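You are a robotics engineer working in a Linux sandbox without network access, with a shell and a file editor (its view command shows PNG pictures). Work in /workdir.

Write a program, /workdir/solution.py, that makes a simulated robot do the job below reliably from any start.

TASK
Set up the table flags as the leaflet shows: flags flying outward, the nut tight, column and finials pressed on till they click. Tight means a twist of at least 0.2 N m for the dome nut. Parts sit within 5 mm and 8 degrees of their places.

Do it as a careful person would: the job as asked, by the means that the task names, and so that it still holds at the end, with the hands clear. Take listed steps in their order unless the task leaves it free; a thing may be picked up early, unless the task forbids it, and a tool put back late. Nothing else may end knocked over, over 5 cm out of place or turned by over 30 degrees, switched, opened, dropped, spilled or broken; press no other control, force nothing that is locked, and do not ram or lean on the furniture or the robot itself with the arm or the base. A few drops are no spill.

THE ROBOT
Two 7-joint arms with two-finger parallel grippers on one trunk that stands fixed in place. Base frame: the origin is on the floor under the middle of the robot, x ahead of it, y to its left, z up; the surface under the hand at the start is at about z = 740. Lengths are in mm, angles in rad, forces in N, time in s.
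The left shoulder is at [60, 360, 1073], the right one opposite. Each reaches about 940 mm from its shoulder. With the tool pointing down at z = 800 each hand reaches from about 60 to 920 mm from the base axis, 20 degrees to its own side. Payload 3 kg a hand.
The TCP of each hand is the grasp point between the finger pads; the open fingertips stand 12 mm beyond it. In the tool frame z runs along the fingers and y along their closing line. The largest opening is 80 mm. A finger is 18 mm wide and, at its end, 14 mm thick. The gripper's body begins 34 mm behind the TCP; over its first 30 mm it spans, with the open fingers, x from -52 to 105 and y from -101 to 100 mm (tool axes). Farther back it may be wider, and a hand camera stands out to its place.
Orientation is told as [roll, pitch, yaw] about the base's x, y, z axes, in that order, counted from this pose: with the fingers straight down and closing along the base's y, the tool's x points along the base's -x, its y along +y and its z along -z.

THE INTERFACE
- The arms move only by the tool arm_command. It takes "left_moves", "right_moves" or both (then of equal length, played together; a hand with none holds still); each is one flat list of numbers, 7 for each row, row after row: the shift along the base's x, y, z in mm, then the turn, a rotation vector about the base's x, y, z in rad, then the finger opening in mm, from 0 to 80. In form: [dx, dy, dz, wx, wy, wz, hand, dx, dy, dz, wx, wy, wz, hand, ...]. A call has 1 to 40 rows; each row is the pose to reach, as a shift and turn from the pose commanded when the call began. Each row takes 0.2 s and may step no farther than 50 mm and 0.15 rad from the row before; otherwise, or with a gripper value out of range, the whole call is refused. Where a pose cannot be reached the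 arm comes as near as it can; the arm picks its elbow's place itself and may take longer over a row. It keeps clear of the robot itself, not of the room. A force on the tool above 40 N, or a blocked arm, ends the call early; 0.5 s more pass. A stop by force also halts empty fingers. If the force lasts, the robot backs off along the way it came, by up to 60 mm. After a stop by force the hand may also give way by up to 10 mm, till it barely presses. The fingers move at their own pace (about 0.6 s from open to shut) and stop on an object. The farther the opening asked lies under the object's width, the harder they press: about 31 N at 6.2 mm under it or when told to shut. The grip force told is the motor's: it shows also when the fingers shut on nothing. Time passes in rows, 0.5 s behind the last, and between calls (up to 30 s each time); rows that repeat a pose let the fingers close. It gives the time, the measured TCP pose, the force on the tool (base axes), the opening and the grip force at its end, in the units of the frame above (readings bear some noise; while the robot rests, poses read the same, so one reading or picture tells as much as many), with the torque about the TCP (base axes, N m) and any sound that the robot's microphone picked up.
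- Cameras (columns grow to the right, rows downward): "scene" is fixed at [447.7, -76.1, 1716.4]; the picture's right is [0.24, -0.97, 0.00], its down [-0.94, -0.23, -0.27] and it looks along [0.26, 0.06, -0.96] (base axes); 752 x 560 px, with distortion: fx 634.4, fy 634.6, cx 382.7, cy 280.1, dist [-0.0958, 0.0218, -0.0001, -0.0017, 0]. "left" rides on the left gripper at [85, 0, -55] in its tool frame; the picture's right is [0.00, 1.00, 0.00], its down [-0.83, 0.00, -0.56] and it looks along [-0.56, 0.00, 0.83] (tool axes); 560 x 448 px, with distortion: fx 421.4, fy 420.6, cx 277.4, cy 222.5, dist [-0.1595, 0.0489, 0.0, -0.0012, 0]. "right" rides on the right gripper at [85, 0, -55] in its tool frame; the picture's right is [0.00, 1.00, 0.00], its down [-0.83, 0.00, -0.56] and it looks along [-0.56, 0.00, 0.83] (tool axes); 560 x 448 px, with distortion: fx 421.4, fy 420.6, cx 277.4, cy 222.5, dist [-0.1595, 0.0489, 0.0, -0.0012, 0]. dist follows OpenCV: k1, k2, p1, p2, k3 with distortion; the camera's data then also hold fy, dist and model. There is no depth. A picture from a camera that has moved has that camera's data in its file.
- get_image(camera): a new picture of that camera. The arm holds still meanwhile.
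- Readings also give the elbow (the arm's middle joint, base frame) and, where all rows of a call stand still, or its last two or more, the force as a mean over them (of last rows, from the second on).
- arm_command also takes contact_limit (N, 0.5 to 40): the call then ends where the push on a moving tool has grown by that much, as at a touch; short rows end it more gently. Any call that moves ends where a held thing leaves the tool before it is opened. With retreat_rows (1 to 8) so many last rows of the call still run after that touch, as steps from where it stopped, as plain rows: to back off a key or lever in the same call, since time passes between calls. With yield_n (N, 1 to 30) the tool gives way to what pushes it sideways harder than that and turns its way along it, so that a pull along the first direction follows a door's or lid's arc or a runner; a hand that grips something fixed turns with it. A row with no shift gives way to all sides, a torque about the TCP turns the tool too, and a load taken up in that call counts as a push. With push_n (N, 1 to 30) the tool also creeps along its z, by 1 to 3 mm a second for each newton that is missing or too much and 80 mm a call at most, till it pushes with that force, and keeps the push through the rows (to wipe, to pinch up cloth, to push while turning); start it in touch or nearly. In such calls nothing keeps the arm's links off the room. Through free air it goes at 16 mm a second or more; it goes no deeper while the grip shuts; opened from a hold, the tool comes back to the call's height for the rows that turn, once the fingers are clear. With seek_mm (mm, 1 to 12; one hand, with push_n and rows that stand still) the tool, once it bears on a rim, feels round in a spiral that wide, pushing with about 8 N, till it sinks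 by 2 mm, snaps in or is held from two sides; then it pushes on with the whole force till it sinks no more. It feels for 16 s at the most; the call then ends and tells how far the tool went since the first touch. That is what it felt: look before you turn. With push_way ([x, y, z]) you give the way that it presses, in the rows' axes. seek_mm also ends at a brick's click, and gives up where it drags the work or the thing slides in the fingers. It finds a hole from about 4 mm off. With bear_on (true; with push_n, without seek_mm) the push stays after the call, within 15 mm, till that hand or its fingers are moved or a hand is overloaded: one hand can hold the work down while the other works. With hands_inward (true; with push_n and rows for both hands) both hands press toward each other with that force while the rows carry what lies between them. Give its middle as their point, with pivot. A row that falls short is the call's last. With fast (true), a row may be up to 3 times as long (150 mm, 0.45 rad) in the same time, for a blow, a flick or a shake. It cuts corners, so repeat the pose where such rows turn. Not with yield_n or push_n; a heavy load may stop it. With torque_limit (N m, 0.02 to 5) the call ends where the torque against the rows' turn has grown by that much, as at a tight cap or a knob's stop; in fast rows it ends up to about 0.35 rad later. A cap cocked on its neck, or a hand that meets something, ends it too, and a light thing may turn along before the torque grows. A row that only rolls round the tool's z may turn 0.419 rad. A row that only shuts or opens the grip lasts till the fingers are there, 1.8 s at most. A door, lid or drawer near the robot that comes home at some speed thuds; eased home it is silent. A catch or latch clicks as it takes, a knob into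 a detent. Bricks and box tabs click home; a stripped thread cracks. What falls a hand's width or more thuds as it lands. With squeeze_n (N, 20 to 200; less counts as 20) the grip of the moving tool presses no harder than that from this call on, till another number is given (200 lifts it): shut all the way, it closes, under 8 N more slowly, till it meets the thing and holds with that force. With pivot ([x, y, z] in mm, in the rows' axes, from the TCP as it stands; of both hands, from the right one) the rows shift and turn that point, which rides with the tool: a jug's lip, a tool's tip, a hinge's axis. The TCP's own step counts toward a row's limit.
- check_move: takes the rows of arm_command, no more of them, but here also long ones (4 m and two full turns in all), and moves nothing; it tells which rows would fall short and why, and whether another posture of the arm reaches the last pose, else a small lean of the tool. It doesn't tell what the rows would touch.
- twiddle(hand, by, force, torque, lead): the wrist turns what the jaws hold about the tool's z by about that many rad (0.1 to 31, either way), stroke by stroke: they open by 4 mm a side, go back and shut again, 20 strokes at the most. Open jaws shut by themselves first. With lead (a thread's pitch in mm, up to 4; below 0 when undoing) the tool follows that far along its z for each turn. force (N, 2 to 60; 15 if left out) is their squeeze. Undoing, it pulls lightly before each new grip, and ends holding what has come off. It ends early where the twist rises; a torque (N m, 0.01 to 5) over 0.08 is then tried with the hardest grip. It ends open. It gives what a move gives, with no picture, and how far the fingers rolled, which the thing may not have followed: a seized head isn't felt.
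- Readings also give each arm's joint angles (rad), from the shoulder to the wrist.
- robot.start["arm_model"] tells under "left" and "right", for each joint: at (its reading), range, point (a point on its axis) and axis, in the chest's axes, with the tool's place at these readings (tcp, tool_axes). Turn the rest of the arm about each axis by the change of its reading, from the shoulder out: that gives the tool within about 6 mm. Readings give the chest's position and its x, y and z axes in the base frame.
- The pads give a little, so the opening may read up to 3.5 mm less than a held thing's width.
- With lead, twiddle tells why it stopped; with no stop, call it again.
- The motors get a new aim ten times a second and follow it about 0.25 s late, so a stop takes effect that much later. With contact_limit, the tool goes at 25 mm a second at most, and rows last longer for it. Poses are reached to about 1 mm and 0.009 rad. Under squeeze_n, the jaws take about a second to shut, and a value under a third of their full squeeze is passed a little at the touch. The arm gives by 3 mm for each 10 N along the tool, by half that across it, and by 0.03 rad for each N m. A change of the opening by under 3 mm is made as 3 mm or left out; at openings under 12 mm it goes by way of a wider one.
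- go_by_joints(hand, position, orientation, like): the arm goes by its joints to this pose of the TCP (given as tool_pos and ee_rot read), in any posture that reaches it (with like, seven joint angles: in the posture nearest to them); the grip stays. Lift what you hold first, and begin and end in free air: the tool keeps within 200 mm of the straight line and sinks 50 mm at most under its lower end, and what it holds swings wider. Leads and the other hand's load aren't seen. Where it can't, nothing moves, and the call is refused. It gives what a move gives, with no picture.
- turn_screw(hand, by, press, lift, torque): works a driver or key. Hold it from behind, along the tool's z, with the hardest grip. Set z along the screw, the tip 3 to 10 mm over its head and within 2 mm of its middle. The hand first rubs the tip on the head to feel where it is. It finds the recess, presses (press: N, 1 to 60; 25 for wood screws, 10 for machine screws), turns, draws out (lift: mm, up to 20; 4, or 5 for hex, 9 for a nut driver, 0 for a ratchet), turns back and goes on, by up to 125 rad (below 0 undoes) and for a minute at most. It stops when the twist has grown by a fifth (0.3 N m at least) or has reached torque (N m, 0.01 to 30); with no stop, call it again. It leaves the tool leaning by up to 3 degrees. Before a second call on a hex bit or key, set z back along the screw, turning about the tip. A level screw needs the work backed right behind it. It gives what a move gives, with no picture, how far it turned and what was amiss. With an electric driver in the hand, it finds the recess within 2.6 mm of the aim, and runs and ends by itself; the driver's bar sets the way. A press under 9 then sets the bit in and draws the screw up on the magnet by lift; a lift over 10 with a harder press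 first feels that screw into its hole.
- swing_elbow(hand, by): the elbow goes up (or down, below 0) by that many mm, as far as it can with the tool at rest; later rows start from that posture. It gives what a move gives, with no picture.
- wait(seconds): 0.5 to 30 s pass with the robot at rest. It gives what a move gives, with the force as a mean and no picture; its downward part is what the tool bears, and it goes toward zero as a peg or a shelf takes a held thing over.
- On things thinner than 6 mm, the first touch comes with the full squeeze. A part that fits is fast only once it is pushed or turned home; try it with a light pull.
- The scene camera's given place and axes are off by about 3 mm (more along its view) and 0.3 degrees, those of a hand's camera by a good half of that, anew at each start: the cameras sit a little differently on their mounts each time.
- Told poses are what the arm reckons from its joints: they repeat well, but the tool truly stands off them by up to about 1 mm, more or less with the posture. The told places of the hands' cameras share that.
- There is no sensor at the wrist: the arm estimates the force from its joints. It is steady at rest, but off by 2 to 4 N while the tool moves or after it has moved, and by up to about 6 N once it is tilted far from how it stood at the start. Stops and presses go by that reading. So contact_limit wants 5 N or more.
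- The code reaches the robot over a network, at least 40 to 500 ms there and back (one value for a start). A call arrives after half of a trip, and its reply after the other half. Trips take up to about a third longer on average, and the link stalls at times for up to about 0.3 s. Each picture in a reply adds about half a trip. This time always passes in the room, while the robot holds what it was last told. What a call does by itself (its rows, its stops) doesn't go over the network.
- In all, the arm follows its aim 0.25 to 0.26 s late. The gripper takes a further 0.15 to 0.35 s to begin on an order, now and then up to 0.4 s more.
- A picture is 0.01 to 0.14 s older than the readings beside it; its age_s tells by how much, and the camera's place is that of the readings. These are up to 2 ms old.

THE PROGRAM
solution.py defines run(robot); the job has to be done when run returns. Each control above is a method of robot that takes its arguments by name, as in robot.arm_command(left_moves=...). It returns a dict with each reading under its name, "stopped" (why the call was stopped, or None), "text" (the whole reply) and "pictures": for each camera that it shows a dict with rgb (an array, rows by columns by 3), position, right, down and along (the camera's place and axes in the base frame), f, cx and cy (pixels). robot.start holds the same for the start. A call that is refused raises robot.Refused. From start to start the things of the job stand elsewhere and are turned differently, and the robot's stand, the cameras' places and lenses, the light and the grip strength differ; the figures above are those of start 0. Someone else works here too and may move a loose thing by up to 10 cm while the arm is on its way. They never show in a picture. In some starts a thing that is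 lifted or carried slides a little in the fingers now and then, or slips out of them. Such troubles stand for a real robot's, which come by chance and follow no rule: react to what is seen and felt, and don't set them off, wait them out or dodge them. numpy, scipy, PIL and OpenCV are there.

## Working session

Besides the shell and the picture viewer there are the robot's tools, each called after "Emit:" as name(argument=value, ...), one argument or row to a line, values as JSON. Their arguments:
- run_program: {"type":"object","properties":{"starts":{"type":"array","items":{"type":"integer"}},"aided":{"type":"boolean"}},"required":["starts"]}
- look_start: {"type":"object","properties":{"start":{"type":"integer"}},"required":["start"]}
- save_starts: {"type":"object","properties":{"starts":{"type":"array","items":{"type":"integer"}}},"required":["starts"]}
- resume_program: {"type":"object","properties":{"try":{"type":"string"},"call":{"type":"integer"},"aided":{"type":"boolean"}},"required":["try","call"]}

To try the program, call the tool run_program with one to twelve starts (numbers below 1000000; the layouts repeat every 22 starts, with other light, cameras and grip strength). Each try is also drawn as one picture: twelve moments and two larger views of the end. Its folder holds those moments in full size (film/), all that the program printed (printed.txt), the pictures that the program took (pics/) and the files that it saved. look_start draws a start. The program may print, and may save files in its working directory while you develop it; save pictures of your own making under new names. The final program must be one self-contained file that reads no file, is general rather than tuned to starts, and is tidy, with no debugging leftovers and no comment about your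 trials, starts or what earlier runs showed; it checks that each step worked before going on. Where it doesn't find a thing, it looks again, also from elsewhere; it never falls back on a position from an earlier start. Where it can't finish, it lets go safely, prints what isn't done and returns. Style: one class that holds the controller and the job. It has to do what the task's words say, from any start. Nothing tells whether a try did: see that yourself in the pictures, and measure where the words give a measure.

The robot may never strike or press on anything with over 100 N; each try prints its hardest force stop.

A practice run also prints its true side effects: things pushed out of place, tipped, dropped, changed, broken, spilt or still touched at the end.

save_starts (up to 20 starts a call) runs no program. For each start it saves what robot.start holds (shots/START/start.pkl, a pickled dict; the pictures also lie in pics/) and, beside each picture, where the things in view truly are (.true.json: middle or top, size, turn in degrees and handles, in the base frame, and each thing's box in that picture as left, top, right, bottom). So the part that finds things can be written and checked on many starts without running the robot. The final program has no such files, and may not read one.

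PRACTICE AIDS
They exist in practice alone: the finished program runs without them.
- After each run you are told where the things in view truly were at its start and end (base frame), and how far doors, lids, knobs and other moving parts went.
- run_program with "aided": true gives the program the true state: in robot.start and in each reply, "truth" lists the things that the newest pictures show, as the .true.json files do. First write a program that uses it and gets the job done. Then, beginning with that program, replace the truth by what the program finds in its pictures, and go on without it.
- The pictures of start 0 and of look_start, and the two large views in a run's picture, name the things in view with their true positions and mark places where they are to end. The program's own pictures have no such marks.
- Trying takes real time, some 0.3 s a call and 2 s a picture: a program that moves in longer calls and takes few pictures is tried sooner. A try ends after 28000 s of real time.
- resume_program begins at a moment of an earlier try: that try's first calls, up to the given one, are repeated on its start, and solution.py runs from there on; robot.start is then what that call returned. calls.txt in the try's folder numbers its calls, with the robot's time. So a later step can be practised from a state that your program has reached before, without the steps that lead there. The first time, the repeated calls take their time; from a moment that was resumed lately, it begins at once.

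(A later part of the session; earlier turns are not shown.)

```bash
cd /workdir && cat src/g_job.py
```

```text
    # ------------------------------------------------------------- taking and putting

    def grip(self, thing, plan):
        """Shuts the fingers on a thing as planned, after close looks at it."""
        hand, opening = plan.hand, self.opening_for(thing, plan.grasp)
        if abs(self.joints(hand)[2]) > 1.4:
            self.park(hand)
        self.accept(thing, 1, plan.source)
        self.balked.append(thing.pose @ plan.grasp)  # till the grip has worked
        above = self.drawn_back(hand, thing.pose @ plan.grasp, thing, opening)
        self.travel(hand, above, opening=opening)
        self.mind_forearm(hand, thing.pose @ plan.grasp)
        views = []
        for back in (20, 0):
            views.append(self.photograph(hand))
            if not self.refresh(thing, views) and not self.giver and not thing.fitted:
                self.glide(hand, above)
                raise self.lose(thing, "is not where it was")
            goal = thing.pose @ plan.grasp @ shift(z=-back)
            if self.feel(hand, goal, 10, 4) and norm((self.tool[hand] - goal)[:3, 3]) > 2.5:
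                self.glide(hand, above)
                raise Mishap(f"the hand touched something on its way to the {thing.name}")
        if self.push(hand, UP) > 5 and not self.giver:
            self.ease_off(hand, UP, -2)
        self.set_fingers(hand, 0)
        if not 3.5 < self.reading[hand + "_width"] < opening - 3:
            self.let_go(hand, opening, above)
            raise Mishap(f"the fingers missed the {thing.name}")
        self.balked.pop()

    def take_hold(self, thing, plan):
        """Grips a thing and notes how it sits in the fingers, which centre it between them."""
        self.grip(thing, plan)
        miss = inv(self.tool[plan.hand]) @ thing.pose @ plan.grasp
        thing.grip = thing.taken = motion([miss[0, 3], 0, miss[2, 3], 0, rotation_vector(miss)[1], 0]) @ inv(plan.grasp)
        self.held[plan.hand], thing.on, thing.tries = thing, None, 0

    def pick(self, thing, plan):
        """Takes a thing as planned, from where it rests or from the other hand."""
        hand, giver = plan.hand, self.giver
        if self.held[hand] is thing:
            return
        self.take_hold(thing, plan)
        if giver:
            self.held[giver.hand] = self.giver = None
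            try:
                self.set_fingers(giver.hand, min(self.reading[giver.hand + "_width"] + 15, 80))
            finally:
                self.withdraw(giver.hand)
            return
        start = self.tool[hand]
        if self.feel(hand, shift(*self.lift_out(thing) * self.way_up(thing.pose)) @ start, 20, 3):
            self.feel(hand, start, 20, 3)
            self.leave(hand, thing)
            raise Mishap(f"the {thing.name} sticks")

    def let_go(self, hand, opening, away):
        """Opens the fingers and draws the hand away."""
        if self.held[hand]:
            self.held[hand].grip = self.held[hand] = None
        self.set_fingers(hand, opening)
        self.glide(hand, away, 0.6)

    def leave(self, hand, thing):
        """Lets go of a thing that rests, and draws the hand straight back."""
        opening = self.opening_for(thing, inv(thing.grip))
        self.let_go(hand, opening, self.drawn_back(hand, self.tool[hand], thing, opening))

    def ease_off(self, hand, axis, idle):
        """Backs off along the axis till the tool barely presses."""
        excess = self.push(hand, axis) - idle - 2
        if excess > 2:
            self.send(hand, [shift(*0.3 * excess * axis) @ self.tool[hand]])

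    def put_down(self, hand, thing, pose, ceiling=HIGH):
        """Sets the held thing down on the table."""
        self.travel(hand, shift(z=self.lift_out(thing)) @ pose @ inv(thing.grip), ceiling)
        self.mind_forearm(hand, pose @ inv(thing.grip))
        self.feel(hand, shift(z=-25) @ pose @ inv(thing.grip), 10 if thing.kind == "base" else 7, 1.5)
        self.ease_off(hand, UP, 0)
        self.leave(hand, thing)
        thing.pose = pose
        if not self.refresh(thing, [self.photograph(hand)]):
            raise self.lose(thing, "does not rest where it was put")

    def lay_down(self, hand):
        """Lowers the held thing over the table till it touches something, and lets go of it."""
        thing = self.held[hand]
        inward = np.maximum(self.corner + 50 - carry(thing.pose, thing.points)[:, :2].min(0), 0)
        if inward.any() and thing.kind != "base":
            self.travel(hand, shift(*inward) @ self.tool[hand])
        while self.tool[hand][2, 3] > TABLE and not self.feel(hand, shift(z=-120) @ self.tool[hand], 8, 4):
            continue
        self.ease_off(hand, UP, 0)
        self.let_go(hand, min(self.reading[hand + "_width"] + 16, 80), shift(z=50) @ self.tool[hand])
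        raise self.lose(thing, "had to be laid down")

    def plan_aside(self, thing, keep_off=()):
        """A plan to move a part to a free place, or None. One that lies upside down is righted in stages."""
        if not self.lies(thing):
            return self.plan_resting(thing, SAME, keep_off)
        flat, *others = RESTS[thing.kind]
        tipped, side = heading([thing.pose[2, 2], norm(thing.pose[2, :2])]), 1 if thing.pose[2, 1] > 0 else -1
        for roll, pitch in [flat] + [rest for rest in others if 120 < rest[0] < tipped + 25]:
            rest = turn(x=side * roll) @ turn(z=side * pitch)
            rest = shift(*-carry(rest, thing.middle)[:2], -carry(rest, thing.points)[:, 2].min()) @ rest
            if plan := self.plan_resting(thing, rest, keep_off):
                return plan
        return None

    def plan_resting(self, thing, rest, keep_off):
        """A plan to make a part rest so on a free place near the robot, away from the given points too, or None."""
        lies = self.lies(thing)
        with self.imagining(None if lies else len(STEPS)):
            stand = self.obstacles([thing] * lies)
        spots = grid(x=(105, 15), y=(375, 15), rz=(180 if lies else thing.period // 2, 45)) + [645, 0, TABLE, 0, 0, 0]
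        spots = spots[norm(spots[:, :3] - thing.pose[:3, 3], axis=1).argsort()]
        feet = carry(motion(spots), spread(carry(rest, thing.points) * [1, 1, 0], 8))[..., :2]
        points = np.concatenate([carry(t.pose, t.points) for t in self.known([thing])] + [stand, *keep_off])
        room = np.min([KDTree(points[:, :2]).query(feet)[0], self.inland(feet) - 10,
                       KDTree(points[points[:, 2] > TABLE + 70, :2]).query(feet)[0] - 30], (0, 2))
        makeshift, grasps = None, self.rough_grasps(thing)
        for wanted, nearest in product((45, 30, 15), (30, None)):
            free = spots[room > wanted][:nearest]
            poses = motion(spread(free, 30 if lies else 10 + thing.period // 9)) @ rest if len(free) else []
            while len(poses) and (plan := self.plan(thing, poses, grasps=grasps)):
                with self.imagining(None if lies else STEPS.index(thing.name)):
                    thing.pose = plan.target
                    if (self.plan_offer if lies else self.plan_fitting)(thing):
                        return plan
                makeshift = makeshift or plan
                poses = poses[norm((poses - plan.target)[:, :2, 3], axis=1) > (20 if lies else 120)]
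        return makeshift if thing.moves < 2 else None

    def set_aside(self, thing, keep_off=()):
        """Moves a part to a free place, or first moves the stand if that is in the way."""
        plan = self.plan_aside(thing, keep_off)
        if (plan is None or plan.cost > 40) and not self.holding(thing):
            bound = min(plan.cost - 20, self.fetching_cost(thing) - 3) if plan else np.inf
            if clearing := self.plan_room(thing, bound):
                self.move_stand(clearing)
                return
        if plan is None:
            raise Mishap(f"no hand can move the {thing.name}")
        self.pick(thing, plan)
        self.put_down(plan.hand, thing, plan.target)
        thing.moves += 1

    # ------------------------------------------------------------------ fallen parts

    def offer_pose(self, hand, thing, grasp):
        """Where the tool holds a thing upright for the other hand, if it has this grip on it from the side."""
        points, x = self.obstacles([thing]), self.corner[0] + 55
        below = (np.abs(points[:, 0] - x) < 150) & (np.abs(points[:, 1] - 110 * SIDE[hand]) < 260)
        tool = turn(z=-90 * SIDE[hand] - heading(grasp[:, 2])) @ grasp
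        tool[:3, 3] = x, 0, points[below, 2].max(initial=TABLE + 30) + 140
        return tool

    def as_giver(self, hand, tool, width):
        """The hand with points all through it and its wrist, as the other hand has to mind them."""
        boxes = np.r_[self.hand_boxes(hand), self.finger_boxes(width), [[[-90, -90, -280], [90, 90, -150]]]]
        shares = grid(x=(6, 1), y=(6, 1), z=(6, 2))[:, None, :3] / 12 + 0.5
        return Record(hand=hand, points=carry(tool, (boxes[:, 0] + shares * np.ptp(boxes, axis=1)).reshape(-1, 3)))

    def plan_offer(self, thing):
        """The best plan to take up a thing that lies so that the other hand can take it over, or None."""
        points, plans, best = self.obstacles([thing]), [], (np.inf, None)
        flips = [END_FOR_END["flag"]] if thing.kind == "flag" else []
        sources = [thing.pose @ spin for spin in self.spins(thing) + flips]
        for hand, (cost, grasp) in product(HANDS, self.side_grasps(thing)):
            taking, source = self.easiest(hand, thing, sources, grasp, points, self.lift_out(thing), np.inf)
            offer = self.offer_pose(hand, thing, grasp)
            if source is not None and offer[0, 0] < 0.5:
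                plans.append(Record(cost=cost + taking, hand=hand, grasp=grasp, source=source, offer=offer))
        for plan in sorted(plans, key=lambda plan: plan.cost):
            if plan.cost < best[0] - 15:
                with self.imagining():
                    self.giver = self.as_giver(plan.hand, plan.offer, self.opening_for(thing, plan.grasp) - 4)
                    thing.pose = plan.offer @ inv(plan.grasp)
                    passing = self.plan_fitting(thing) if thing.kind not in TIP_SPOTS else \
                        self.plan(thing, [thing.pose], grasps=self.rough_grasps(thing))
                if passing:
                    best = min(best, (plan.cost + passing.cost, plan), key=first)
        return best[1]

    def hold_out(self, thing):
        """Holds a fallen thing upright for the other hand, or first lays it where it can be taken up for that."""
        if thing.kind == "pole":
            self.tell_ends(thing)
        plan = self.plan_offer(thing)
        if plan is None or (plan.cost > 12 and not thing.moves and self.plan_aside(thing)):
            self.set_aside(thing)
            return
        self.pick(thing, plan)
        self.travel(plan.hand, self.upright(plan.hand, plan.offer))
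        try:
            self.glide(plan.hand, plan.offer, 0.7)
        except Mishap:
            self.glide(plan.hand, self.upright(plan.hand, plan.offer))
            raise
        self.giver = self.as_giver(plan.hand, self.tool[plan.hand], self.reading[plan.hand + "_width"])

    # ------------------------------------------------------------------- the base

    @contextmanager
    def imagining(self, steps=None):
        """Lets poses be changed for a thought, first as if so many steps were done, and then puts them back."""
        poses, held, giver = [(thing, thing.pose) for thing in self.things.values()], self.held, self.giver
        try:
            if steps is not None:
                self.held, self.giver = dict.fromkeys(HANDS), None
                self.move_to(self.things["base"], self.site)
                for thing in (self.things[name] for name in STEPS[:steps]):
                    thing.pose = self.seat(thing)[1]
            yield
        finally:
            self.held, self.giver = held, giver
            for thing, pose in poses:
                thing.pose = pose

    def small_parts(self):
        return [t for t in self.known() if t.kind in TIP_SPOTS and not t.fitted]

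    def plan_fitting(self, thing):
        """The best hand and grip to take a thing to its seat, or None."""
        seat = self.seat(thing)[1]
        ignore = [self.things[name] for name in ("nut", "yoke", "column")] if thing.kind == "sign" else []
        grasps = self.grasps(thing)[:1] if thing.kind == "nut" else None
        if grasps and self.holding(thing):
            off_axis = (thing.grip @ grasps[0][1] - SAME)[:3, 2:] * [25, 1]
            if np.abs(off_axis).max() > 1.5:
                return None
        return self.plan(thing, [seat], lift=HANDLING[thing.kind].mouth + 15, grasps=grasps, ignore=ignore)

    def rehearse(self, site):
        """What it would cost to put up poles, flags and sign with the base at this site."""
        cost = 0
        with self.imagining():
            for thing in self.small_parts():
                thing.pose = None
            self.move_to(self.things["base"], site)
            for thing in (self.things[name] for name in STEPS):
                if thing.pose is not None and not thing.fitted:
                    if self.lies(thing):
                        thing.pose = self.seat(thing)[1]
                    plan = self.plan_fitting(thing)
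                    if plan is None:
                        return np.inf
                    cost += plan.cost
                thing.pose = self.seat(thing)[1]
        return cost

    def choose_site(self):
        """A pose for the base, facing the robot, at which both arms can do all the steps."""
        base, small = self.things["base"], self.small_parts()
        fixed = self.obstacles([base, *small])
        middle = np.mean([self.things[hand + " holder"].pose[1, 3] for hand in HANDS])
        sites = []
        for x, y, *_, yaw in grid(x=(60, 20), y=(80, 20), rz=(30, 15)):
            site = shift(670 + x, middle + y, TABLE) @ turn(z=yaw - 90)
            nut = carry(site @ BASE_SEATS["nut"], [0, 0, 13.5])
            reach = min(self.strain(hand, shift(*nut) @ DOWN) for hand in HANDS)
            if self.least_gap(base.boxes, site, fixed) > 10 and reach < np.inf \
                    and norm(fixed[fixed[:, 2] > nut[2] + 25, :2] - nut[:2], axis=1).min() > 122:
                in_way = sum(self.least_gap(base.boxes, site, carry(t.pose, t.points)) < 14 for t in small)
                sites.append((reach + 6 * in_way + abs(x - 20) / 20 + abs(y) / 20 + abs(yaw) / 10, site))
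        sites.sort(key=first)
        awkward = [thing for thing in small if self.fetching_cost(thing) > 28]
        best = np.inf, None
        for tried, (cost, site) in enumerate(sites):
            if tried >= (30 if awkward else 10) and best[1] is not None:
                break
            self.site = site
            cost += self.rehearse(site)
            for thing in awkward:
                if cost < best[0]:
                    cost += min(self.fetching_cost(thing), *self.fetching_costs_later(thing), 60)
< truncated lines 279-404 >
...thing in sorted(self.small_parts(), key=lambda t: STEPS.index(t.name)):
            with self.imagining(STEPS.index(thing.name)):
                plan = self.plan_fitting(thing)
            if plan and (plan.cost < 14 or thing.taken is not None):
                continue
            if self.fetching_cost(thing) < min(self.fetching_costs_later(thing)) + 2 and self.plan_aside(thing):
                return thing
        return None

    # ------------------------------------------------------------------ fitting parts

    def line_up(self, hand, thing, spin):
        """Looks at the held thing and its seat from two sides, and returns the seat."""
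        height = shift(z=HANDLING[thing.kind].mouth + 14)
        views = []
        for aside in (-34, 34):
            tool = self.seat(thing)[1] @ spin @ height @ inv(thing.grip)
            points, load = self.obstacles([thing]), (thing.boxes, thing.grip)
            free = [pose for pose in (tool @ shift(y=aside), tool @ shift(y=aside / 2))
                    if self.clearance(hand, pose, self.reading[hand + "_width"], points, load) > 5
                    and self.strain(hand, pose, slack=5) < np.inf]
            self.travel(hand, (free + [tool])[0])
            views.append(self.photograph(hand))
            slid = self.refit_grip(hand, thing, views[-1:])
        self.refit_grip(hand, thing, views[-1:] if slid else views)
        if thing.kind == "nut" and not self.plan_fitting(thing):
            raise Mishap("the nut has slid in the fingers")
        support = self.seat(thing)[0]
        if self.facing(support, support.pose, views, 0.15) and not self.refresh(support, views):
            raise Mishap(f"the {support.name} is not where it was")
        return self.seat(thing)[1] @ spin

    def lower(self, hand, thing, seat):
        """Feels the held thing down onto its seat, and returns how far above it the thing stopped."""
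        mouth = HANDLING[thing.kind].mouth
        for height in (mouth + 8, mouth + 5, mouth + 3):
            self.idle = self.push(hand, seat[:3, 2])
            if self.feel(hand, seat @ shift(z=height) @ inv(thing.grip), 9):
                return (inv(seat) @ thing.pose)[2, 3]
        self.idle = self.push(hand, seat[:3, 2])
        end = 3 if thing.kind == "sign" else -1.5
        for height, step in ((mouth - 5, 1), (5, 4 if mouth > 30 else 1), (end, 1)):
            goal = seat @ shift(z=height) @ inv(thing.grip)
            if height < (inv(seat) @ thing.pose)[2, 3] and self.feel(hand, goal, 7, step):
                break
        return (inv(seat) @ thing.pose)[2, 3]

    def press(self, hand, thing, seat, most):
        """Presses the held thing along its seat's axis with growing force, and tells whether it clicked."""
        axis = seat[:3, 2]
        for _ in range(30):
            force = self.push(hand, axis) - self.idle
            if "snap" in self.heard or force > most or (inv(seat) @ thing.pose)[2, 3] < -4:
                break
            self.send(hand, [shift(*-(1.5 if force < most - 6 else 0.7) * axis) @ self.tool[hand]])
        return "snap" in self.heard

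    def insert(self, hand, thing, spin):
        """Puts the held thing into its seat, feeling round where it lands on the rim, and returns the seat."""
        handling = HANDLING[thing.kind]
        for attempt, (along, across) in enumerate(TRIALS):
            if attempt % 5 == 0:
                seat = self.line_up(hand, thing, spin)
            closing = self.tool[hand][:3, 1]
            aim = shift(*along * np.cross(closing, seat[:3, 2]) + across * closing) @ seat
            self.heard = ""
            self.mind_forearm(hand, aim @ inv(thing.grip))
            height = self.lower(hand, thing, aim)
            above = aim @ shift(z=max(height, handling.mouth) + 12) @ inv(thing.grip)
            if height > handling.home:
                self.press(hand, thing, aim, 8)
                height = (inv(aim) @ thing.pose)[2, 3]
            is_in = height <= handling.home
            if not is_in:
                self.glide(hand, above)
            elif thing.kind in TIP_SPOTS:
                return aim
            if self.refit_grip(hand, thing, [self.photograph(hand)]) \
                    and (not is_in or norm((inv(aim) @ thing.pose)[:2, 3]) > 8):
                self.feel(hand, above, 15, 4)
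                raise Mishap(f"the {thing.name} has slid in the fingers")
            if is_in:
                return aim
            if height > handling.mouth + 6:
                break
        raise Mishap(f"the {thing.name} does not go in")

    def roll(self, hand, angle, step=22, sink=0, **options):
        """Turns the upright tool clockwise as it sinks, and returns how far it came and whether it was stopped."""
        start, rows = self.tool[hand], int(abs(angle) / step) + 1
        stopped = self.send(hand, [shift(z=-share * sink) @ start @ turn(z=share * angle)
                                   for share in np.arange(1, rows + 1) / rows], **options)
        return self.attitude(hand, start)[1] - self.attitude(hand, self.tool[hand])[1], stopped

    def screw_on(self, hand):
        """Runs the nut in the fingers down its thread, stroke by stroke, till it has borne the twist five times."""
        top = self.tool[hand][:3, 3] + (min(self.turned, THREAD) / 360 + 2) * UP
        middle = self.attitude(hand, self.tool[hand])[2] - 45 * SIDE[hand]
        most, stops = max(self.turned, THREAD) + 500, 0
        while stops < 5:
            if self.reading[hand + "_width"] < 15:
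                self.turned = 0
                raise self.lose(self.things["nut"], "has come off its thread")
            if self.turned > most:
                raise Mishap("the nut does not get tight")
            room = self.attitude(hand, self.tool[hand])[1] - (middle - 138)
            if stops or room < 30:
                self.set_fingers(hand, NUT_OPENING)
                back = 20 if stops and room < 240 else 276 - room
                self.roll(hand, -back)
                room += back
                self.glide(hand, shift(*top - min(self.turned, THREAD) / 360 * UP) @ turn(z=middle - 138 + room) @ DOWN)
                self.set_fingers(hand, 0)
            slack = THREAD - 100 - self.turned
            angle, step = (min(room, slack), 22) if slack > 20 and not stops else (min(room, 60), 3)
            twist = TWIST if self.turned < THREAD + 100 else LEAST_TWIST
            angle, stopped = self.roll(hand, angle, step, angle / 360, torque_limit=twist)
            self.turned += angle
            stops = stops + stopped if stopped or self.turned > THREAD else 0
        if self.turned < THREAD - 500:
            raise Mishap("the nut jams on its thread")
        self.tight = True

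    def tighten(self, hand=None):
        """Screws the nut tight, with the hand that is on it or else with a new grip."""
        if hand is None:
            nut = self.things["nut"]
            nut.pose = self.seat(nut)[1] @ shift(z=max(THREAD - self.turned, 0) / 360 + 0.5)
            plan = self.plan_fitting(nut)
            if plan is None:
                raise Mishap("no hand can get at the nut")
            self.grip(nut, plan)
            hand = plan.hand
        try:
            self.screw_on(hand)
        finally:
            self.let_go(hand, HANDLING["nut"].opening, shift(z=42) @ self.tool[hand])
        self.look_at_stand()

    def install(self, thing):
        """Fits a part to the stand, or moves it to where that can be done."""
        plan = self.plan_fitting(thing)
        if plan is None or (self.giver and thing.kind in TIP_SPOTS and plan.cost > 22):
            self.set_aside(thing)
            return
        hand, seat = plan.hand, self.seat(thing)[1]
        if thing.on:
            self.take_hold(thing, plan)
            self.idle, self.heard = self.push(hand, seat[:3, 2]), ""
        else:
            self.pick(thing, plan)
            seat = self.insert(hand, thing, inv(seat) @ plan.target)
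        clicked = thing.kind not in CLICKING or self.press(hand, thing, seat, 32)
        axis = seat[:3, 2]
        self.ease_off(hand, axis, self.idle)
        if not clicked and not self.feel(hand, shift(*25 * axis) @ self.tool[hand], 5, 1):
            raise Mishap(f"the {thing.name} does not click")
        self.held[hand] = thing.grip = None
        thing.on, thing.pose = self.seat(thing)
        thing.fitted = True
        if thing.kind == "nut":
            self.tighten(hand)
            return
        opening = 13 if thing.kind == "sign" else HANDLING[thing.kind].opening
        self.let_go(hand, opening, shift(*42 * axis) @ self.tool[hand])
        if not self.refresh(thing, [self.photograph(hand)]):
            raise self.lose(thing, "is not in its place")

    def is_askew(self, thing):
        """Whether a fitted part that has play to turn is turned out of line."""
        return thing.fitted and abs(heading((inv(self.seat(thing)[1]) @ thing.pose)[:, 0])) > PLAY[thing.kind].angle

    def straighten(self, thing):
        """Turns such a part into line by shutting the fingers on it where it should be."""
        play, seat, points, options = PLAY[thing.kind], self.seat(thing)[1], self.obstacles([thing]), []
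        for hand, yaw, tilt in product(HANDS, (0, 180), (-24, -12, 0, 12, 24)):
            tool = seat @ shift(*play.spot) @ turn(y=tilt) @ turn(z=yaw) @ DOWN
            gap = self.clearance(hand, tool, play.opening, points)
            options.append((self.strain(hand, tool) + abs(tilt) / 6 - min(gap, 15) if gap > 2 else np.inf, hand, tool))
        cost, hand, tool = min(options, key=first)
        thing.nudges += 1
        if cost == np.inf:
            raise Mishap(f"no hand can turn the {thing.name}")
        above = tool @ shift(z=-45)
        self.travel(hand, above, opening=play.opening)
        self.mind_forearm(hand, tool)
        grasp = inv(thing.pose) @ tool
        if not self.refresh(thing, [self.photograph(hand)]):
            raise Mishap(f"the {thing.name} is not where it was")
        if not self.feel(hand, thing.pose @ grasp, 6, 4):
            self.set_fingers(hand, play.shut)
        self.let_go(hand, play.opening, above)

    # ---------------------------------------------------------------------- the job

    def give_up_hold(self, thing):
        """Gets a thing out of the hand: onto a free place if that can be done, else right where it is."""
        hand = self.holding(thing)
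        if self.giver:
            self.giver = None
            self.glide(hand, self.upright(hand, self.tool[hand]))
        elif thing.kind != "base" and thing.tries < 5 and self.plan_aside(thing):
            self.set_aside(thing)
            return
        self.lay_down(hand)

    def advance(self):
        """Does the next thing that there is to do, and tells whether the job is done."""
        base, yoke = self.things["base"], self.things["yoke"]
        due, held = self.due(), self.held["left"] or self.held["right"]
        for thing in self.things.values():
            if thing.pose is None and (thing is due or self.site is None):
                raise Mishap(f"the {thing.name} is not to be seen")
        if self.site is None:
            left, right = (self.things[hand + " finial"] for hand in HANDS)
            left.pose, right.pose = sorted((left.pose, right.pose), key=lambda pose: -pose[1, 3])
            self.site = self.choose_site()
        if self.things["column"].fitted:
            self.site = base.pose
        placed = norm((base.pose - self.site)[:2, 3]) < 6 and norm(rotation_vector(inv(self.site) @ base.pose)) < 5
        if held and (held.tries > 2 or held is base):
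            self.give_up_hold(held)
        elif held:
            (self.install if placed and held is due else self.set_aside)(held)
        elif fallen := [t for t in filter(self.lies, self.known())
                        if (placed and t is due) or self.fetching_cost(t) < np.inf]:
            self.hold_out(fallen[0])
        elif self.things["nut"].fitted and not self.tight:
            self.tighten()
        elif due is self.things["left pole"] and self.is_askew(yoke) and yoke.nudges < 2:
            self.straighten(yoke)
            self.tight = False
        elif awkward := self.awkward_part():
            self.set_aside(awkward)
        elif not placed:
            self.place_base()
        elif due:
            self.install(due)
        else:
            self.look_at_stand()
            stray = [t for t in self.known() if t.kind == "flag" and self.is_askew(t) and t.nudges < 3]
            for flag in stray:
                self.straighten(flag)
            return not stray
        return False

    def look_again(self):
        """Finds out how things stand, at the start or after a mishap."""
        held = self.held["left"] or self.held["right"]
        if not held:
            if self.giver:
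                giver, self.giver = self.giver, None
                self.withdraw(giver.hand)
            for hand in HANDS:
                if self.opening[hand] == 0:
                    self.set_fingers(hand, 16)
                    self.feel(hand, self.tool[hand] @ shift(z=-45), 10, 5)
            self.survey()
        elif self.giver:
            self.park(OTHER[self.giver.hand])
        elif held is self.due() and held.tries < 3:
            self.look_at_stand()

    def clear_hands(self):
        """Lets go of what is held and parks both hands."""
        for hand in sorted(HANDS, key=lambda hand: self.held[hand] is not None):
            for _ in range(4):
                try:
                    if self.held[hand]:
                        self.held[hand].tries += 2
                        self.give_up_hold(self.held[hand])
                    self.park(hand)
                    break
                except self.setbacks as mishap:
                    print(mishap)

    def run(self):
        unsure, mishaps = True, Counter()
        try:
            for _ in range(70):
                try:
                    if unsure:
                        self.look_again()
                    unsure = False
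                    if self.advance():
                        break
                except self.setbacks as mishap:
                    print(mishap)
                    unsure = True
                    mishaps[str(mishap)] += 1
                    for thing in filter(None, self.held.values()):
                        thing.tries += 1
                    if mishaps[str(mishap)] > 4:
                        break
        finally:
            self.clear_hands()
        undone = [f"the {name} is not fitted" for name in STEPS if not self.things[name].fitted]
        undone += ["the nut is not tight"] * (not self.tight)
        undone += [f"the {flag.name} does not fly outward" for flag in self.known()
                   if flag.kind == "flag" and self.is_askew(flag)]
        print("Not done: " + ", ".join(undone) if undone else "The table flags are set up.")
```

```bash
cd /workdir && sed -n 275,408p src/g_job.py; cat z1.py; cat z3.py; cat dry.py
```

```text
            cost += self.rehearse(site)
            for thing in awkward:
                if cost < best[0]:
                    cost += min(self.fetching_cost(thing), *self.fetching_costs_later(thing), 60)
            best = min(best, (cost, site), key=first)
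        if best[1] is None:
            raise Mishap("there is no room for the stand")
        return best[1]

    def base_way(self, site, but=()):
        """A plan to carry the base low over the table to a site and the room it sweeps, or None."""
        base = self.things["base"]
        with self.imagining():
            for thing in but:
                thing.pose = None
            plans = [self.plan(base, [site], [hand], grasps=[grasp]) for hand in HANDS for grasp in self.grasps(base)]
            for plan in sorted(filter(None, plans), key=lambda plan: plan.cost)[:4]:
                start, goal = (shift(z=self.lift_out(base)) @ pose @ plan.grasp for pose in (base.pose, site))
                load = base.boxes, inv(plan.grasp)
                path = self.route(plan.hand, start, goal, 10, self.obstacles([base]), load, LOW)
                if path:
                    ways = [self.way(plan.hand, a, b)[0] for a, b in zip([start] + path, path)]
                    plan.swept = np.concatenate([carry(at(share) @ inv(plan.grasp), base.points[::3])
                                                 for at in ways for share in np.linspace(0, 1, 12)])
                    return plan
        return None

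    def place_base(self):
        """Takes the base one stage nearer to its site, or a small part out of its way."""
        base, small = self.things["base"], self.small_parts()
        turned = turn(z=heading(base.pose[:, 0]))
        stops = [shift(x, self.site[1, 3], TABLE) @ turned for x in (710, 670, 630) if x < base.pose[0, 3] - 20]
        for stop in [self.site, *stops]:
            plan = self.base_way(stop)
            if plan:
                self.pick(base, plan)
                self.put_down(plan.hand, base, stop, LOW)
                return
            plan = self.base_way(stop, small)
            if plan:
                nearest = min(small, key=lambda t: cdist(carry(t.pose, t.points[::9])[:, :2], plan.swept[:, :2]).min())
                self.set_aside(nearest, [plan.swept, carry(self.site, base.points)])
                return
        raise Mishap("the base cannot be moved")

    def plan_room(self, thing, bound):
        """A plan to carry the stand to where a part can be fetched at a cost under the bound, or None."""
        base = self.things["base"]
        if not self.things["column"].fitted or base.moves > 4:
            return None
        stand = self.riders(base)
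        if carry(thing.pose, thing.points)[:, 2].min() > TABLE + 15:
            stand.append(thing)
        others, own = self.obstacles(stand), np.concatenate([carry(t.pose, t.points) for t in stand])
        handle = base.pose @ STAND_HANDLE
        own = own[own[:, 2] > handle[2, 3] + 7]

        def room(move):
            return min(self.least_gap(t.boxes, move @ t.pose, others) for t in stand)

        def effort(hand, tool, moves):
            efforts = []
            for move, height in product(moves, range(0, 240, 40)):
                raised = move @ shift(z=height) @ tool
                gap = self.clearance(hand, raised, NUT_OPENING, np.r_[others, carry(move, own)])
                efforts.append(self.strain(hand, raised) + np.interp(gap, (1, 10), (20, 0), left=np.inf))
            return max(efforts)

        grips = [(hand, handle @ turn(z=yaw) @ DOWN) for hand, yaw in product(HANDS, range(0, 360, 5))]
        grips = [grip for grip in grips if effort(*grip, [SAME]) < np.inf]
        best, least = Record(cost=np.inf), min(room(SAME) - 1, 5)
        for six in sorted(grid(x=(120, 30), y=(90, 30), rz=(60, 15)), key=norm)[1:]:
            cost, moves = norm(six) / 8, handle @ motion(np.linspace(six, 0, 10)) @ inv(handle)
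            if cost > best.cost - 20 or not grips:
                break
            if self.inland(carry(moves[0] @ base.pose, base.points)).min() < 0 or any(room(m) < least for m in moves):
                continue
            with self.imagining():
                for part in stand:
                    part.pose = moves[0] @ part.pose
                fetching = self.fetching_cost(thing)
                cost += fetching if fetching < bound else np.inf
                if cost < best.cost:
                    carrying, hand, tool = min([(effort(*grip, moves[::3]), *grip) for grip in grips], key=first)
                    cost += carrying + min(self.rehearse(base.pose), 80) / 2
                if cost < best.cost:
                    best = Record(cost=cost, hand=hand, grasp=inv(base.pose) @ moves[0] @ tool, target=base.pose)
        return best if best.cost < np.inf else None

    def move_stand(self, plan):
        """Carries the stand by the top of its column, as planned."""
        base, hand, clear = self.things["base"], plan.hand, shift(z=210)
        base.moves += 1
        self.travel(hand, clear @ base.pose @ plan.grasp, opening=NUT_OPENING)
        self.align_arm(hand)
        try:
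            for height in (110, 30, 0):
                if not self.refresh(base, [self.photograph(hand)]) \
                        or self.feel(hand, shift(z=height) @ base.pose @ plan.grasp, 7, 4):
                    raise Mishap("the hand does not get down to the column")
            self.set_fingers(hand, 0)
            self.held[hand], base.grip = base, inv(self.tool[hand]) @ base.pose
            for pose in (base.pose, plan.target):
                if self.feel(hand, shift(z=self.lift_out(base)) @ pose @ inv(base.grip), 20, 3):
                    break
            self.feel(hand, shift(z=-17) @ self.tool[hand], 12, 1.5)
            self.ease_off(hand, UP, 0)
        finally:
            self.let_go(hand, NUT_OPENING, clear @ self.tool[hand])
        self.survey()

    def fetching_cost(self, thing):
        """How hard it is to get hold of a part where it is now."""
        best, points = np.inf, self.obstacles([thing])
        sources = [thing.pose @ spin for spin in self.spins(thing)]
        for (cost, grasp), hand in product(self.rough_grasps(thing), HANDS):
            best = cost + self.easiest(hand, thing, sources, grasp, points, self.lift_out(thing), best - cost)[0]
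        return best

    def fetching_costs_later(self, thing):
        """How hard that will be before each of the steps to come, up to the part's own."""
        costs = []
        for steps in range(sum(t.fitted for t in self.known()), STEPS.index(thing.name) + 1):
            with self.imagining(steps):
                costs.append(self.fetching_cost(thing))
        return costs

    def awkward_part(self):
        """A small part that would be hard to get at in its turn and is best fetched now, or None."""
        for thing in sorted(self.small_parts(), key=lambda t: STEPS.index(t.name)):
            with self.imagining(STEPS.index(thing.name)):
                plan = self.plan_fitting(thing)
            if plan and (plan.cost < 14 or thing.taken is not None):
                continue
from off import *
def state(d,i=8):
    P=pickle.load(open(d+'/pics.pkl','rb')); f=Fake(); f.start=P[0]['state']; job=FlagStandJob(f)
    for k,t in job.things.items(): t.pose=P[i]['poses'][k]
    job.corner=np.array([501.,-350]); return job,P
if __name__=='__main__':
  for d in sorted(glob.glob('runs/0[34]*')):
    if int(d.split('start')[1])%22!=5 or not glob.glob(d+'/pics.pkl'): continue
    try: job,P=state(d)
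    except IndexError: continue
    T=job.things; L=[t for q in P[:8] for t in q['truth'] or [] if t['name']=='leaflet' and t['centre'][1]<300][:1]
    print(d,P[0]['state']['chest position'],'leaf',T['leaflet'].pose[:2,3].round(1),round(heading(T['leaflet'].pose[:,0]),1),[(t['centre'][:2],t['yaw']) for t in L],'col',T['column'].pose[:2,3].round(1),round(heading(T['column'].pose[:,0])%90),'pole',carry(T['left pole'].pose,190*UP)[:2].round(1),round(job.fetching_cost(T['column']),1))
from ov import *
import json
job,P,V=setup('runs/048_start227')
for k,t in job.things.items(): t.pose=P[-1]['poses'][k]
job.measure_table(V)
def pic(n,width=80):
    f=glob.glob(f'runs/047_start227/pics/{n}_*.json')[0]; p=json.load(open(f)); p['rgb']=cv2.imread(f[:-4]+'png')[...,::-1]; h=f.split('_')[-1][:-5]
    st=dict(P[-1]['state']); st[h+'_width']=width
    return load(job,dict(pic=p,state=st,cam=h))
S=job.things['sign']; S.pose=None; H=job.things['left holder']
vs=[pic(496),pic(498)]
s,pose=best_of(job.search_fallen(S,vs,around=shift(702,265,740),reach=45)); print(s,pose,inv(H.pose)@pose); S.pose=pose
pickle.dump({k:t.pose for k,t in job.things.items()},open('z3.pkl','wb'))
ims=[overlay(job,v,[(S,pose),(H,H.pose)],500,False,1.3) for v in vs+[pic(n,46) for n in (504,544,583,624,663)]]; mont(ims,4,'v/a.png')
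for i in range(3):
    p=job.plan_offer(S); q=job.plan_aside(S)
    for x in (p,q):
        if x: print(round(x.cost),x.hand,job.opening_for(S,x.grasp),(inv(H.pose)@x.source@x.grasp)[:3,[1,2,3]].T.ravel(),job.least_gap(job.finger_boxes(job.opening_for(S,x.grasp)),x.source@x.grasp,job.obstacles([S])))
    job.balked.append(q.source@q.grasp)
from lay import *
import traceback
from multiprocessing import Pool
LEAF={1:(1009,-45,-84),2:(1085,-171,-79),4:(1050,98,-96),5:(1045,-53,-83),6:(998,48,-93)}
for d in glob.glob('runs/*/leaf.txt'): LEAF[int(d.split('start')[1].split('/')[0])%22]=eval(open(d).read())
CORNER=eval(open('corners.txt').read())
class Dry(FlagStandJob):
    def track(s,hand,q,T,n=2):
        for _ in range(n):
            P,J=s.linkage(hand,q); q=q+np.linalg.pinv(J)@np.r_[(T-P)[:3,3],rotation_vector(T@inv(P))]
        R=np.array(s.robot.start['arm_model'][hand]['range']); s.lim|={int(i)+1 for i in np.flatnonzero((q<R[:,0])|(q>R[:,1]))}
        return q
    def by_joints(s,hand,position,orientation,like):
        s.na+=1; q0=np.array(s.reading[hand+'_joint angles']); q=s.track(hand,np.array(like),s.tool[hand],3); s.reading[hand+'_joint angles']=q.tolist()
        s.dev=max(s.dev,norm((s.linkage(hand,(q+q0)/2)[0]-s.tool[hand])[:3,3]))
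    def note(s,r): pass
    def send(s,hand,poses,**o):
        q=np.array(s.reading[hand+'_joint angles']); pts=s.obstacles(s.held.values())
        for T in poses:
            q=s.track(hand,q,T)
            if s.held[hand]: s.inl=min(s.inl,s.inland(T[:3,3]))
            if s.held[hand] is s.things['base']: s.set_tool(hand,T); pts=s.obstacles()
            if not(s.giver and s.giver.hand==hand): s.gap=min(s.gap,s.arm_gap(hand,T,pts,np.degrees(q[6])))
        s.reading[hand+'_joint angles']=q.tolist()
        s.set_tool(hand,poses[-1]); s.reading=dict(s.reading); s.heard='snap'; s.reading[hand+'_width']=s.opening[hand] or s.w; s.reading['stopped']=None; return False
    def facing(s,*a): return True
    def narrowing(s,*a): return 1
    def feel(s,h,g,limit=7,step=2.0): return super().feel(h,shift(z=25*(step==1.5 and limit<11))@g,limit,step)
    def photograph(s,h): return None
    def refresh(s,*a,**k): return True
    def refit_grip(s,*a): return False
    def survey(s): s.table_colour=dict(left=1,right=1); c=s.corner; s.corner=None; s.sweep(); s.corner=c
    def screw_on(s,*a): s.tight=True
    def locate(s,*a): return True
    def pick(s,t,p):
        o=s.opening_for(t,p.grasp); s.w=min(o-10+5*(o==80),75); s.out.append(f"{t.name[0] if ' ' in t.name else ''}{t.kind[:3]}:{p.hand[0].upper()}{p.cost:.0f}/{np.degrees(np.arccos(np.clip(-p.grasp[2,2],-1,1))):.0f}"); s.out[-1]+=(f'g{s.clearance(p.hand,p.source@p.grasp,o,s.giver.points):.1f}@{p.grasp[:3,3].round()}' if s.giver else ''); super().pick(t,p)
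    def put_down(s,h,t,p,*a): s.out[-1]+=f">{p[0,3]:.0f},{p[1,3]:.0f}"+(f",{heading(p[:,0]):.0f}" if t.kind=='base' else ''); super().put_down(h,t,p,*a)
def make(i):
    job,T=world(i%22); job.__class__=Dry; job.out=[]; job.lim=set(); job.na=job.dev=0; job.gap=30; job.inl=99; job.robot.go_by_joints=job.by_joints; job.robot.Refused=KeyError; L=job.things['leaflet']; b=job.things['base'].pose
    for t in job.things.values():
        if t.kind in('flag','pole','sign'): t.pose=job.storage(t)
    if i%22 in LEAF: x,y,a=LEAF[i%22]; L.pose=shift(x,y,740)@turn(z=a)
    else:
        L.pose=shift(b[0,3]+240,b[1,3],740)@turn(z=-90)
        while job.least_gap(L.boxes,L.pose,np.concatenate([carry(t.pose,t.points) for t in job.known([L])]))<20: L.pose=shift(5)@L.pose
    job.corner=np.array(CORNER.get(i%22,(501.,-300)))
    return job
def one(i):
    job=make(i); t0=time.process_time()
    if any(t.pose is None for t in job.things.values()): return f'{i} missing {[t.name for t in job.things.values() if t.pose is None]}'
    import off; off.print=lambda *a:job.out.append('!!'+' '.join(map(str,a)))
    try: job.run()
    except Exception as e: job.out.append('FAIL '+(repr(e) if isinstance(e,Mishap) else " ".join(traceback.format_exc().split())[-170:]))
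    return f"{i} {time.process_time()-t0:.0f}s gap{job.gap:.0f} in{job.inl:.0f} al{job.na}/{job.dev:.1f} {job.lim or ''} "+(' '.join(x for x in job.out if '>' in x or '!' in x or 'FAIL' in x or 'g' in x[5:] or int(x.split(':')[1][1:].split('/')[0])>13)).replace('!!The table flags are set up.','OK')[:330]
if __name__=='__main__':
    for r in Pool(2).imap(one,eval(sys.argv[1])): print(r,flush=True)
```

```bash
cd /workdir && cat src/b_shapes.py; cat src/e_move.py
```

```text
    # ------------------------------------------------------------------ shapes

    @staticmethod
    def solid(rings, pose=SAME, colour=None):
        """A convex solid through a stack of rings of points, with its faces and edges."""
        rings = carry(pose, rings)
        levels, n = rings.shape[:2]
        corners = rings.reshape(-1, 3)
        sides = list(product(range(levels - 1), range(n)))
        quads = [(k * n + i, k * n + (i + 1) % n, (k + 1) * n + (i + 1) % n, (k + 1) * n + i) for k, i in sides]
        quads += [tuple(k * n + j * n // 4 + n // 8 for j in range(4)) for k in (0, levels - 1)]
        quads = corners[np.array(quads)]
        normals = unit(np.cross(quads[:, 2] - quads[:, 0], quads[:, 3] - quads[:, 1]))
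        normals *= np.sign(((quads[:, 0] - corners.mean(0)) * normals).sum(1))[:, None]
        edges = [(k * n + i, (k + 1) * n + i, k * n + i, k * n + (i - 1) % n) for k, i in sides]
        edges += [(k * n + i, k * n + (i + 1) % n, (k - 1) * n + i if k else len(sides),
                   k * n + i if k < levels - 1 else len(sides) + 1) for k, i in product(range(levels), range(n))]
        edges = np.array(edges)
        return Record(corners=corners, quads=quads, normals=normals, levels=(normals * quads[:, 0]).sum(1),
                      edges=edges, sharp=(normals[edges[:, 2]] * normals[edges[:, 3]]).sum(1) < 0.8,
                      middle=corners.mean(0), radius=norm(corners - corners.mean(0), axis=1).max(), colour=colour)

    def block(self, levels, pose=SAME, colour=None):
        """A stack of rectangles, each given as (z, half length, half width)."""
        return self.solid([[(a, b, z), (-a, b, z), (-a, -b, z), (a, -b, z)] for z, a, b in levels], pose, colour)

    def lathe(self, levels, pose=SAME, colour=None):
        """A stack of circles, each given as (z, radius)."""
        a = np.radians(np.arange(0, 360, 15))
        return self.solid([np.c_[r * np.cos(a), r * np.sin(a), np.full(len(a), z)] for z, r in levels], pose, colour)

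    def plate(self, levels, x, y, colour):
        """A stack of rectangles with round corners about (x, y) and its mirror images, each given as (z, radius)."""
        a = np.radians(np.concatenate([np.linspace(0, 90, 6) + 90 * k for k in range(4)]))
        centres = np.repeat([(x, y, 0), (-x, y, 0), (-x, -y, 0), (x, -y, 0)], 6, 0)
        return self.solid([centres + np.c_[r * np.cos(a), r * np.sin(a), np.full(len(a), z)] for z, r in levels],
                          colour=colour)

    @staticmethod
    def skin(solid, gap):
        """Points spread over a solid's surface."""
        points = [solid.corners]
        for a, b, c, d in solid.quads:
            u = np.linspace(0, 1, int(norm(b - a) / gap) + 2)[:, None, None]
            v = np.linspace(0, 1, int(norm(d - a) / gap) + 2)[None, :, None]
            points.append(((a + u * (b - a)) * (1 - v) + (d + u * (c - d)) * v).reshape(-1, 3))
        points = np.concatenate(points)
        return points[np.unique(np.round(points / (0.6 * gap)), axis=0, return_index=True)[1]]

    def inner_points(self, solid):
        """A few points well inside a solid, at which pictures show its colour."""
        points = spread(self.skin(solid, np.clip(solid.radius / 12, 3, 14)), 4 + solid.radius // 8)
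        return solid.middle + (0.85 if solid.radius > 50 else 0.6) * (points - solid.middle)

    def make_things(self):
        """The things on the table by name, with their shapes and as yet without poses."""
        block, lathe, slot = self.block, self.lathe, BASE_SEATS["sign"]
        socket = [turn(z=a) @ shift(44, 0, 1.7) @ turn(y=12) for a in (0, 180)]
        shapes = {
            "base": [self.plate([(0, 8), (16.6, 8), (17.6, 7.6), (18, 6.6)], 77, 42, "grey"),
                     block([(0, 5, 5), (12.4, 5, 5), (14, 3.7, 3.7)], BASE_SEATS["column"])]
                    + [block([(0, 44.9, 1.9), (7, 44.9, 1.9), (10.5, 44.9, 0.9)], slot @ shift(y=y), "gold")
                       for y in (-5.4, 5.4)]
                    + [block([(0, 1.9, 3.5), (7, 1.9, 3.5), (10.5, 0.9, 3.5)], slot @ shift(x)) for x in (-42.8, 42.8)],
            "column": [block([(0, 9.8, 9.8), (44.6, 9.8, 9.8)]),
                       block([(44.6, 5, 5), (53.9, 5, 5), (55.8, 3.5, 3.5)], colour="silver"),
                       lathe([(55.8, 2.9), (64.5, 2.9), (66, 2)], colour="silver")],
            "yoke": [block([(0, 37.7, 10), (11.5, 37.7, 10)], colour="gold"),
                     block([(11, 5.2, 5.2), (11.55, 5.2, 5.2)])]
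                    + [lathe([(0, 8.4), (37.6, 8.4)], pose, "gold") for pose in socket],
            "nut": [lathe([(0, 13.1), (11.7, 13.1)]), lathe([(11.7, 13.1), (18, 8.5), (19.6, 1)], colour="silver"),
                    lathe([(-0.05, 4), (0.5, 4)]), lathe([(-0.1, 3), (0.5, 3)])],
            "sign": [block([(0, 40, 3), (36, 40, 3)], colour="pale")],
            "leaflet": [block([(0, 210, 96.5), (265, 210, 1)])]}
        for hand, colour in zip(HANDS, ("blue", "red")):
            shapes[hand + " finial"] = [lathe([(0, 6.9), (12.4, 6.9), (14.5, 4.5)], colour="gold"),
                                        lathe([(14.5, 4.5), (19.3, 6.7), (31.3, 0.8)], colour="gold")]
            shapes[hand + " pole"] = [lathe([(88, 6.5), (COLLAR_TOP, 6.5)], colour="gold"),
                                      lathe([(0, 3), (POLE_SHOULDER, 3)], colour="silver"),
                                      lathe([(POLE_SHOULDER, 2), (189.6, 2)])]
            shapes[hand + " flag"] = [lathe([(0, 6), (75, 6)], colour=colour),
                                      block([(0, 55, 1.5), (75, 55, 1.5)], shift(61), colour)]
            shapes[hand + " holder"] = [block([(0, 75, 70), (12, 75, 70)], colour="beech"),
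                                        lathe([(0, 9), (24, 9)], HOLDER_SOCKET[hand]),
                                        lathe([(0, 2.5), (35, 2.5)], HOLDER_PIN[hand])]
        shapes["left holder"] += [block([(0, 30, 2.5), (10, 30, 2.5)], HOLDER_SLOT @ shift(y=y)) for y in (-6, 6)]
        shapes["nut"][0].sharp[:24:2] = True  # its knurl
        things = {}
        for name, solids in shapes.items():
            points = np.concatenate([self.skin(s, np.clip(s.radius / 9, 6, 18)) for s in solids])
            middle = (points.min(0) + points.max(0)) / 2
            boxes = np.array([(s.corners.min(0), s.corners.max(0)) for s in solids])
            marks = [(s.colour, self.inner_points(s)) for s in solids if s.colour]
            kind = name.split()[-1]
            things[name] = Record(name=name, kind=kind, solids=solids, boxes=boxes, points=points, marks=marks,
                                  middle=middle, radius=norm(points - middle, axis=1).max(),
                                  period=PERIOD.get(kind, 360), enough=LEAST_SCORE.get(kind, 0.25),
                                  pose=None, score=0, on=None, grip=None, taken=None, fitted=False, lost_at=None,
                                  tries=0, moves=0, nudges=0)
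        things["leaflet"].marks = [("pale", grid(x=(200, 40))[:, :3] + [0, -92, 12])]
        things["sign"].marks = [(colour, grid(x=(32, 8))[:, :3] + z * UP)
                                for colour, z in (("blue", 4.5), ("pale", 13), ("pale", 32))]
        return things

    @staticmethod
    def hidden(solids, points, eye):
        """Which of the points the solids hide from the eye."""
        result = np.zeros(len(points), bool)
        rays = unit(points - eye)
        for solid in solids:
            near = ~result & (norm(np.cross(rays, solid.middle - eye), axis=1) < solid.radius)
            if near.any():
                a = points[near] @ solid.normals.T - solid.levels + 0.04
                b = eye @ solid.normals.T - solid.levels + 0.04
                t = a / np.where(a == b, 1e-9, a - b)
                enters, leaves = np.where(a > 0, t, 0).max(1), np.where(b > 0, t, 1).min(1)
                result[near] = ~((a > 0) & (b > 0)).any(1) & (enters < leaves)
        return result

    def outline(self, solids, eye, gap):
        """Points on the edges that show from the eye, with their directions and weights."""
        starts, spans = [], []
        for solid in solids:
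            front = solid.normals @ eye > solid.levels
            one, other = front[solid.edges[:, 2]], front[solid.edges[:, 3]]
            edges = solid.edges[(one != other) | (solid.sharp & one)]
            starts.append(solid.corners[edges[:, 0]])
            spans.append(solid.corners[edges[:, 1]] - starts[-1])
        starts, spans = np.concatenate(starts), np.concatenate(spans)
        seen = norm(np.cross(spans, unit(starts - eye)), axis=1) / gap
        counts = np.maximum(1, np.round(seen)).astype(int)
        edge = np.repeat(np.arange(len(counts)), counts)
        along = (np.arange(len(edge)) - (np.cumsum(counts) - counts)[edge] + 0.5) / counts[edge]
        points = starts[edge] + spans[edge] * along[:, None]
        keep = ~self.hidden(solids, points, eye)
        return points[keep], unit(spans)[edge][keep], (seen / counts)[edge][keep]

    # ------------------------------------------------------------------- moving

    def set_tool(self, hand, tool):
        self.tool[hand] = tool
        if self.held[hand]:
            self.move_to(self.held[hand], tool @ self.held[hand].grip)

    def note(self, reply):
        """Takes in the readings of a reply."""
        self.reading = reply
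        self.heard += "".join(line for line in reply["text"].splitlines() if line.startswith("heard"))
        for hand in HANDS:
            tool = shift(*reply[hand + "_tool_pos"] + self.offset[hand])
            tool[:3, :3] = Rotation.from_euler("xyz", reply[hand + "_ee_rot"]).as_matrix()
            self.set_tool(hand, tool @ DOWN)

    def send(self, hand, poses, **options):
        """Moves the tool through the poses, a row each, and tells whether something stopped it."""
        start = self.tool[hand]
        rows = [[*(pose - start)[:3, 3], *np.radians(rotation_vector(pose @ inv(start))), self.opening[hand]]
                for pose in poses]
        self.note(self.robot.arm_command(**{hand + "_moves": np.ravel(rows).tolist()}, **options))
        if self.held[hand]:
            self.check_hold(hand, self.held[hand])
        return bool(self.reading["stopped"])

    def check_hold(self, hand, thing):
        """Makes sure that the held thing has neither left the fingers nor slid through them to its thin end."""
        width = self.reading[hand + "_width"]
        if width < 2.5 or "left the tool" in str(self.reading["stopped"]):
            raise self.lose(thing, "slipped out of the fingers")
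        if width < 0.7 * self.gripped[hand] and thing.kind != "base":
            slid = np.clip(6 - carry(thing.grip, thing.points)[:, 2].min(), 0, 35)
            thing.grip = thing.taken = shift(z=slid) @ thing.grip
            self.gripped[hand], thing.tries = width, max(thing.tries, 2)
            self.feel(hand, self.tool[hand] @ shift(z=-slid), 15, 4)
            raise Mishap(f"the {thing.name} hangs by its end")

    def glide(self, hand, goal, pace=1.0):
        """Moves straight to a pose, easing in and out."""
        at, length, angle = self.way(hand, self.tool[hand], goal)
        rows = max(length / 28, angle / 4.8, np.sqrt(length) / 2) / pace
        legs = int(rows // 38) + 1
        eased = 0.5 - 0.5 * np.cos(np.linspace(0, np.pi, int(rows / legs) + 3)[1:])
        for leg in range(legs):
            drift = self.tool[hand] @ inv(at(leg / legs))
            if self.send(hand, [drift @ at((leg + share) / legs) for share in eased]):
                raise Mishap(f"the {hand} arm was stopped on its way")
        if norm((self.tool[hand] - goal)[:3, 3]) > 12:
            raise Mishap(f"the {hand} arm fell short")

    def feel(self, hand, goal, limit=7, step=2.0):
        """Moves slowly to a pose nearby, and tells whether it touched something on the way."""
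        at, length, angle = self.way(hand, self.tool[hand], goal)
        rows = int(min(max(length / step, angle / 3), 39)) + 1
        return self.send(hand, [at((i + 1) / rows) for i in range(rows)], contact_limit=limit)

    def set_fingers(self, hand, opening):
        if opening != self.opening[hand]:
            self.opening[hand] = opening
            self.send(hand, [self.tool[hand]] * 2)
            self.gripped[hand] = self.reading[hand + "_width"]

    def travel(self, hand, goal, ceiling=HIGH, opening=None):
        """Takes the hand to a pose round all known things, after parking the other hand."""
        other = OTHER[hand]
        if goal is not PARK[hand] and not self.giver and norm((self.tool[other] - PARK[other])[:3, 3]) > 20:
            self.park(other)
        thing = self.held[hand]
        if opening is not None:
            self.set_fingers(hand, opening)
        route = partial(self.route, hand, self.tool[hand], goal, self.reading[hand + "_width"], self.obstacles([thing]),
                        thing and (thing.boxes, thing.grip), ceiling)
        path = (thing and route(inside=60)) or route()
        if path is None:
            raise Mishap(f"the {hand} arm has no free way")
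        for pose in path:
            while (share := self.mind_forearm(hand, pose)) < 1:
                self.glide(hand, self.way(hand, self.tool[hand], pose)[0](share), 0.7)
            self.glide(hand, pose, 0.7 if thing else 1)

    def park(self, hand):
        """Takes a hand out of the way, and its arm back to its first posture."""
        self.travel(hand, PARK[hand])
        if self.joints(hand)[1] > 0:
            self.glide(hand, UNWIND[hand])
            self.take_posture(hand, UNWOUND)
            self.glide(hand, PARK[hand])
        self.align_arm(hand)

    def joints(self, hand):
        return np.array(self.reading[hand + "_joint angles"])

    def take_posture(self, hand, joints):
        self.note(self.robot.go_by_joints(hand=hand, position=self.reading[hand + "_tool_pos"],
                                          orientation=self.reading[hand + "_ee_rot"], like=joints.tolist()))

    def align_arm(self, hand):
        """Swings the elbow, with the tool at rest, into the posture that the plans go by."""
        for _ in range(15):
            miss = np.radians(self.posture(hand, self.tool[hand]).roll) - self.joints(hand)[6]
            if abs(miss) < 0.015:
                return
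            swing = np.linalg.svd(self.linkage(hand, self.joints(hand))[1])[2][6]
            self.take_posture(hand, self.joints(hand) + swing * np.clip(miss / swing[6], -0.3, 0.3))

    def mind_forearm(self, hand, goal):
        """Aligns the arm if the way to a pose calls for that, and returns which share of the way is clear then."""
        if self.clear_share(hand, goal) > 1:
            return 1
        self.align_arm(hand)
        return self.clear_share(hand, goal)

    def withdraw(self, hand):
        """Takes a hand that points sideways back to its parking place."""
        self.glide(hand, self.tool[hand] @ shift(z=-60), 0.6)
        self.glide(hand, shift(*PARK[hand][:3, 3] - self.tool[hand][:3, 3]) @ self.tool[hand] @ shift(z=110))
        self.glide(hand, PARK[hand])
        self.park(hand)

    def push(self, hand, axis):
        """With what force the tool presses against the axis."""
        return np.dot(self.reading[hand + "_force"], axis)
```

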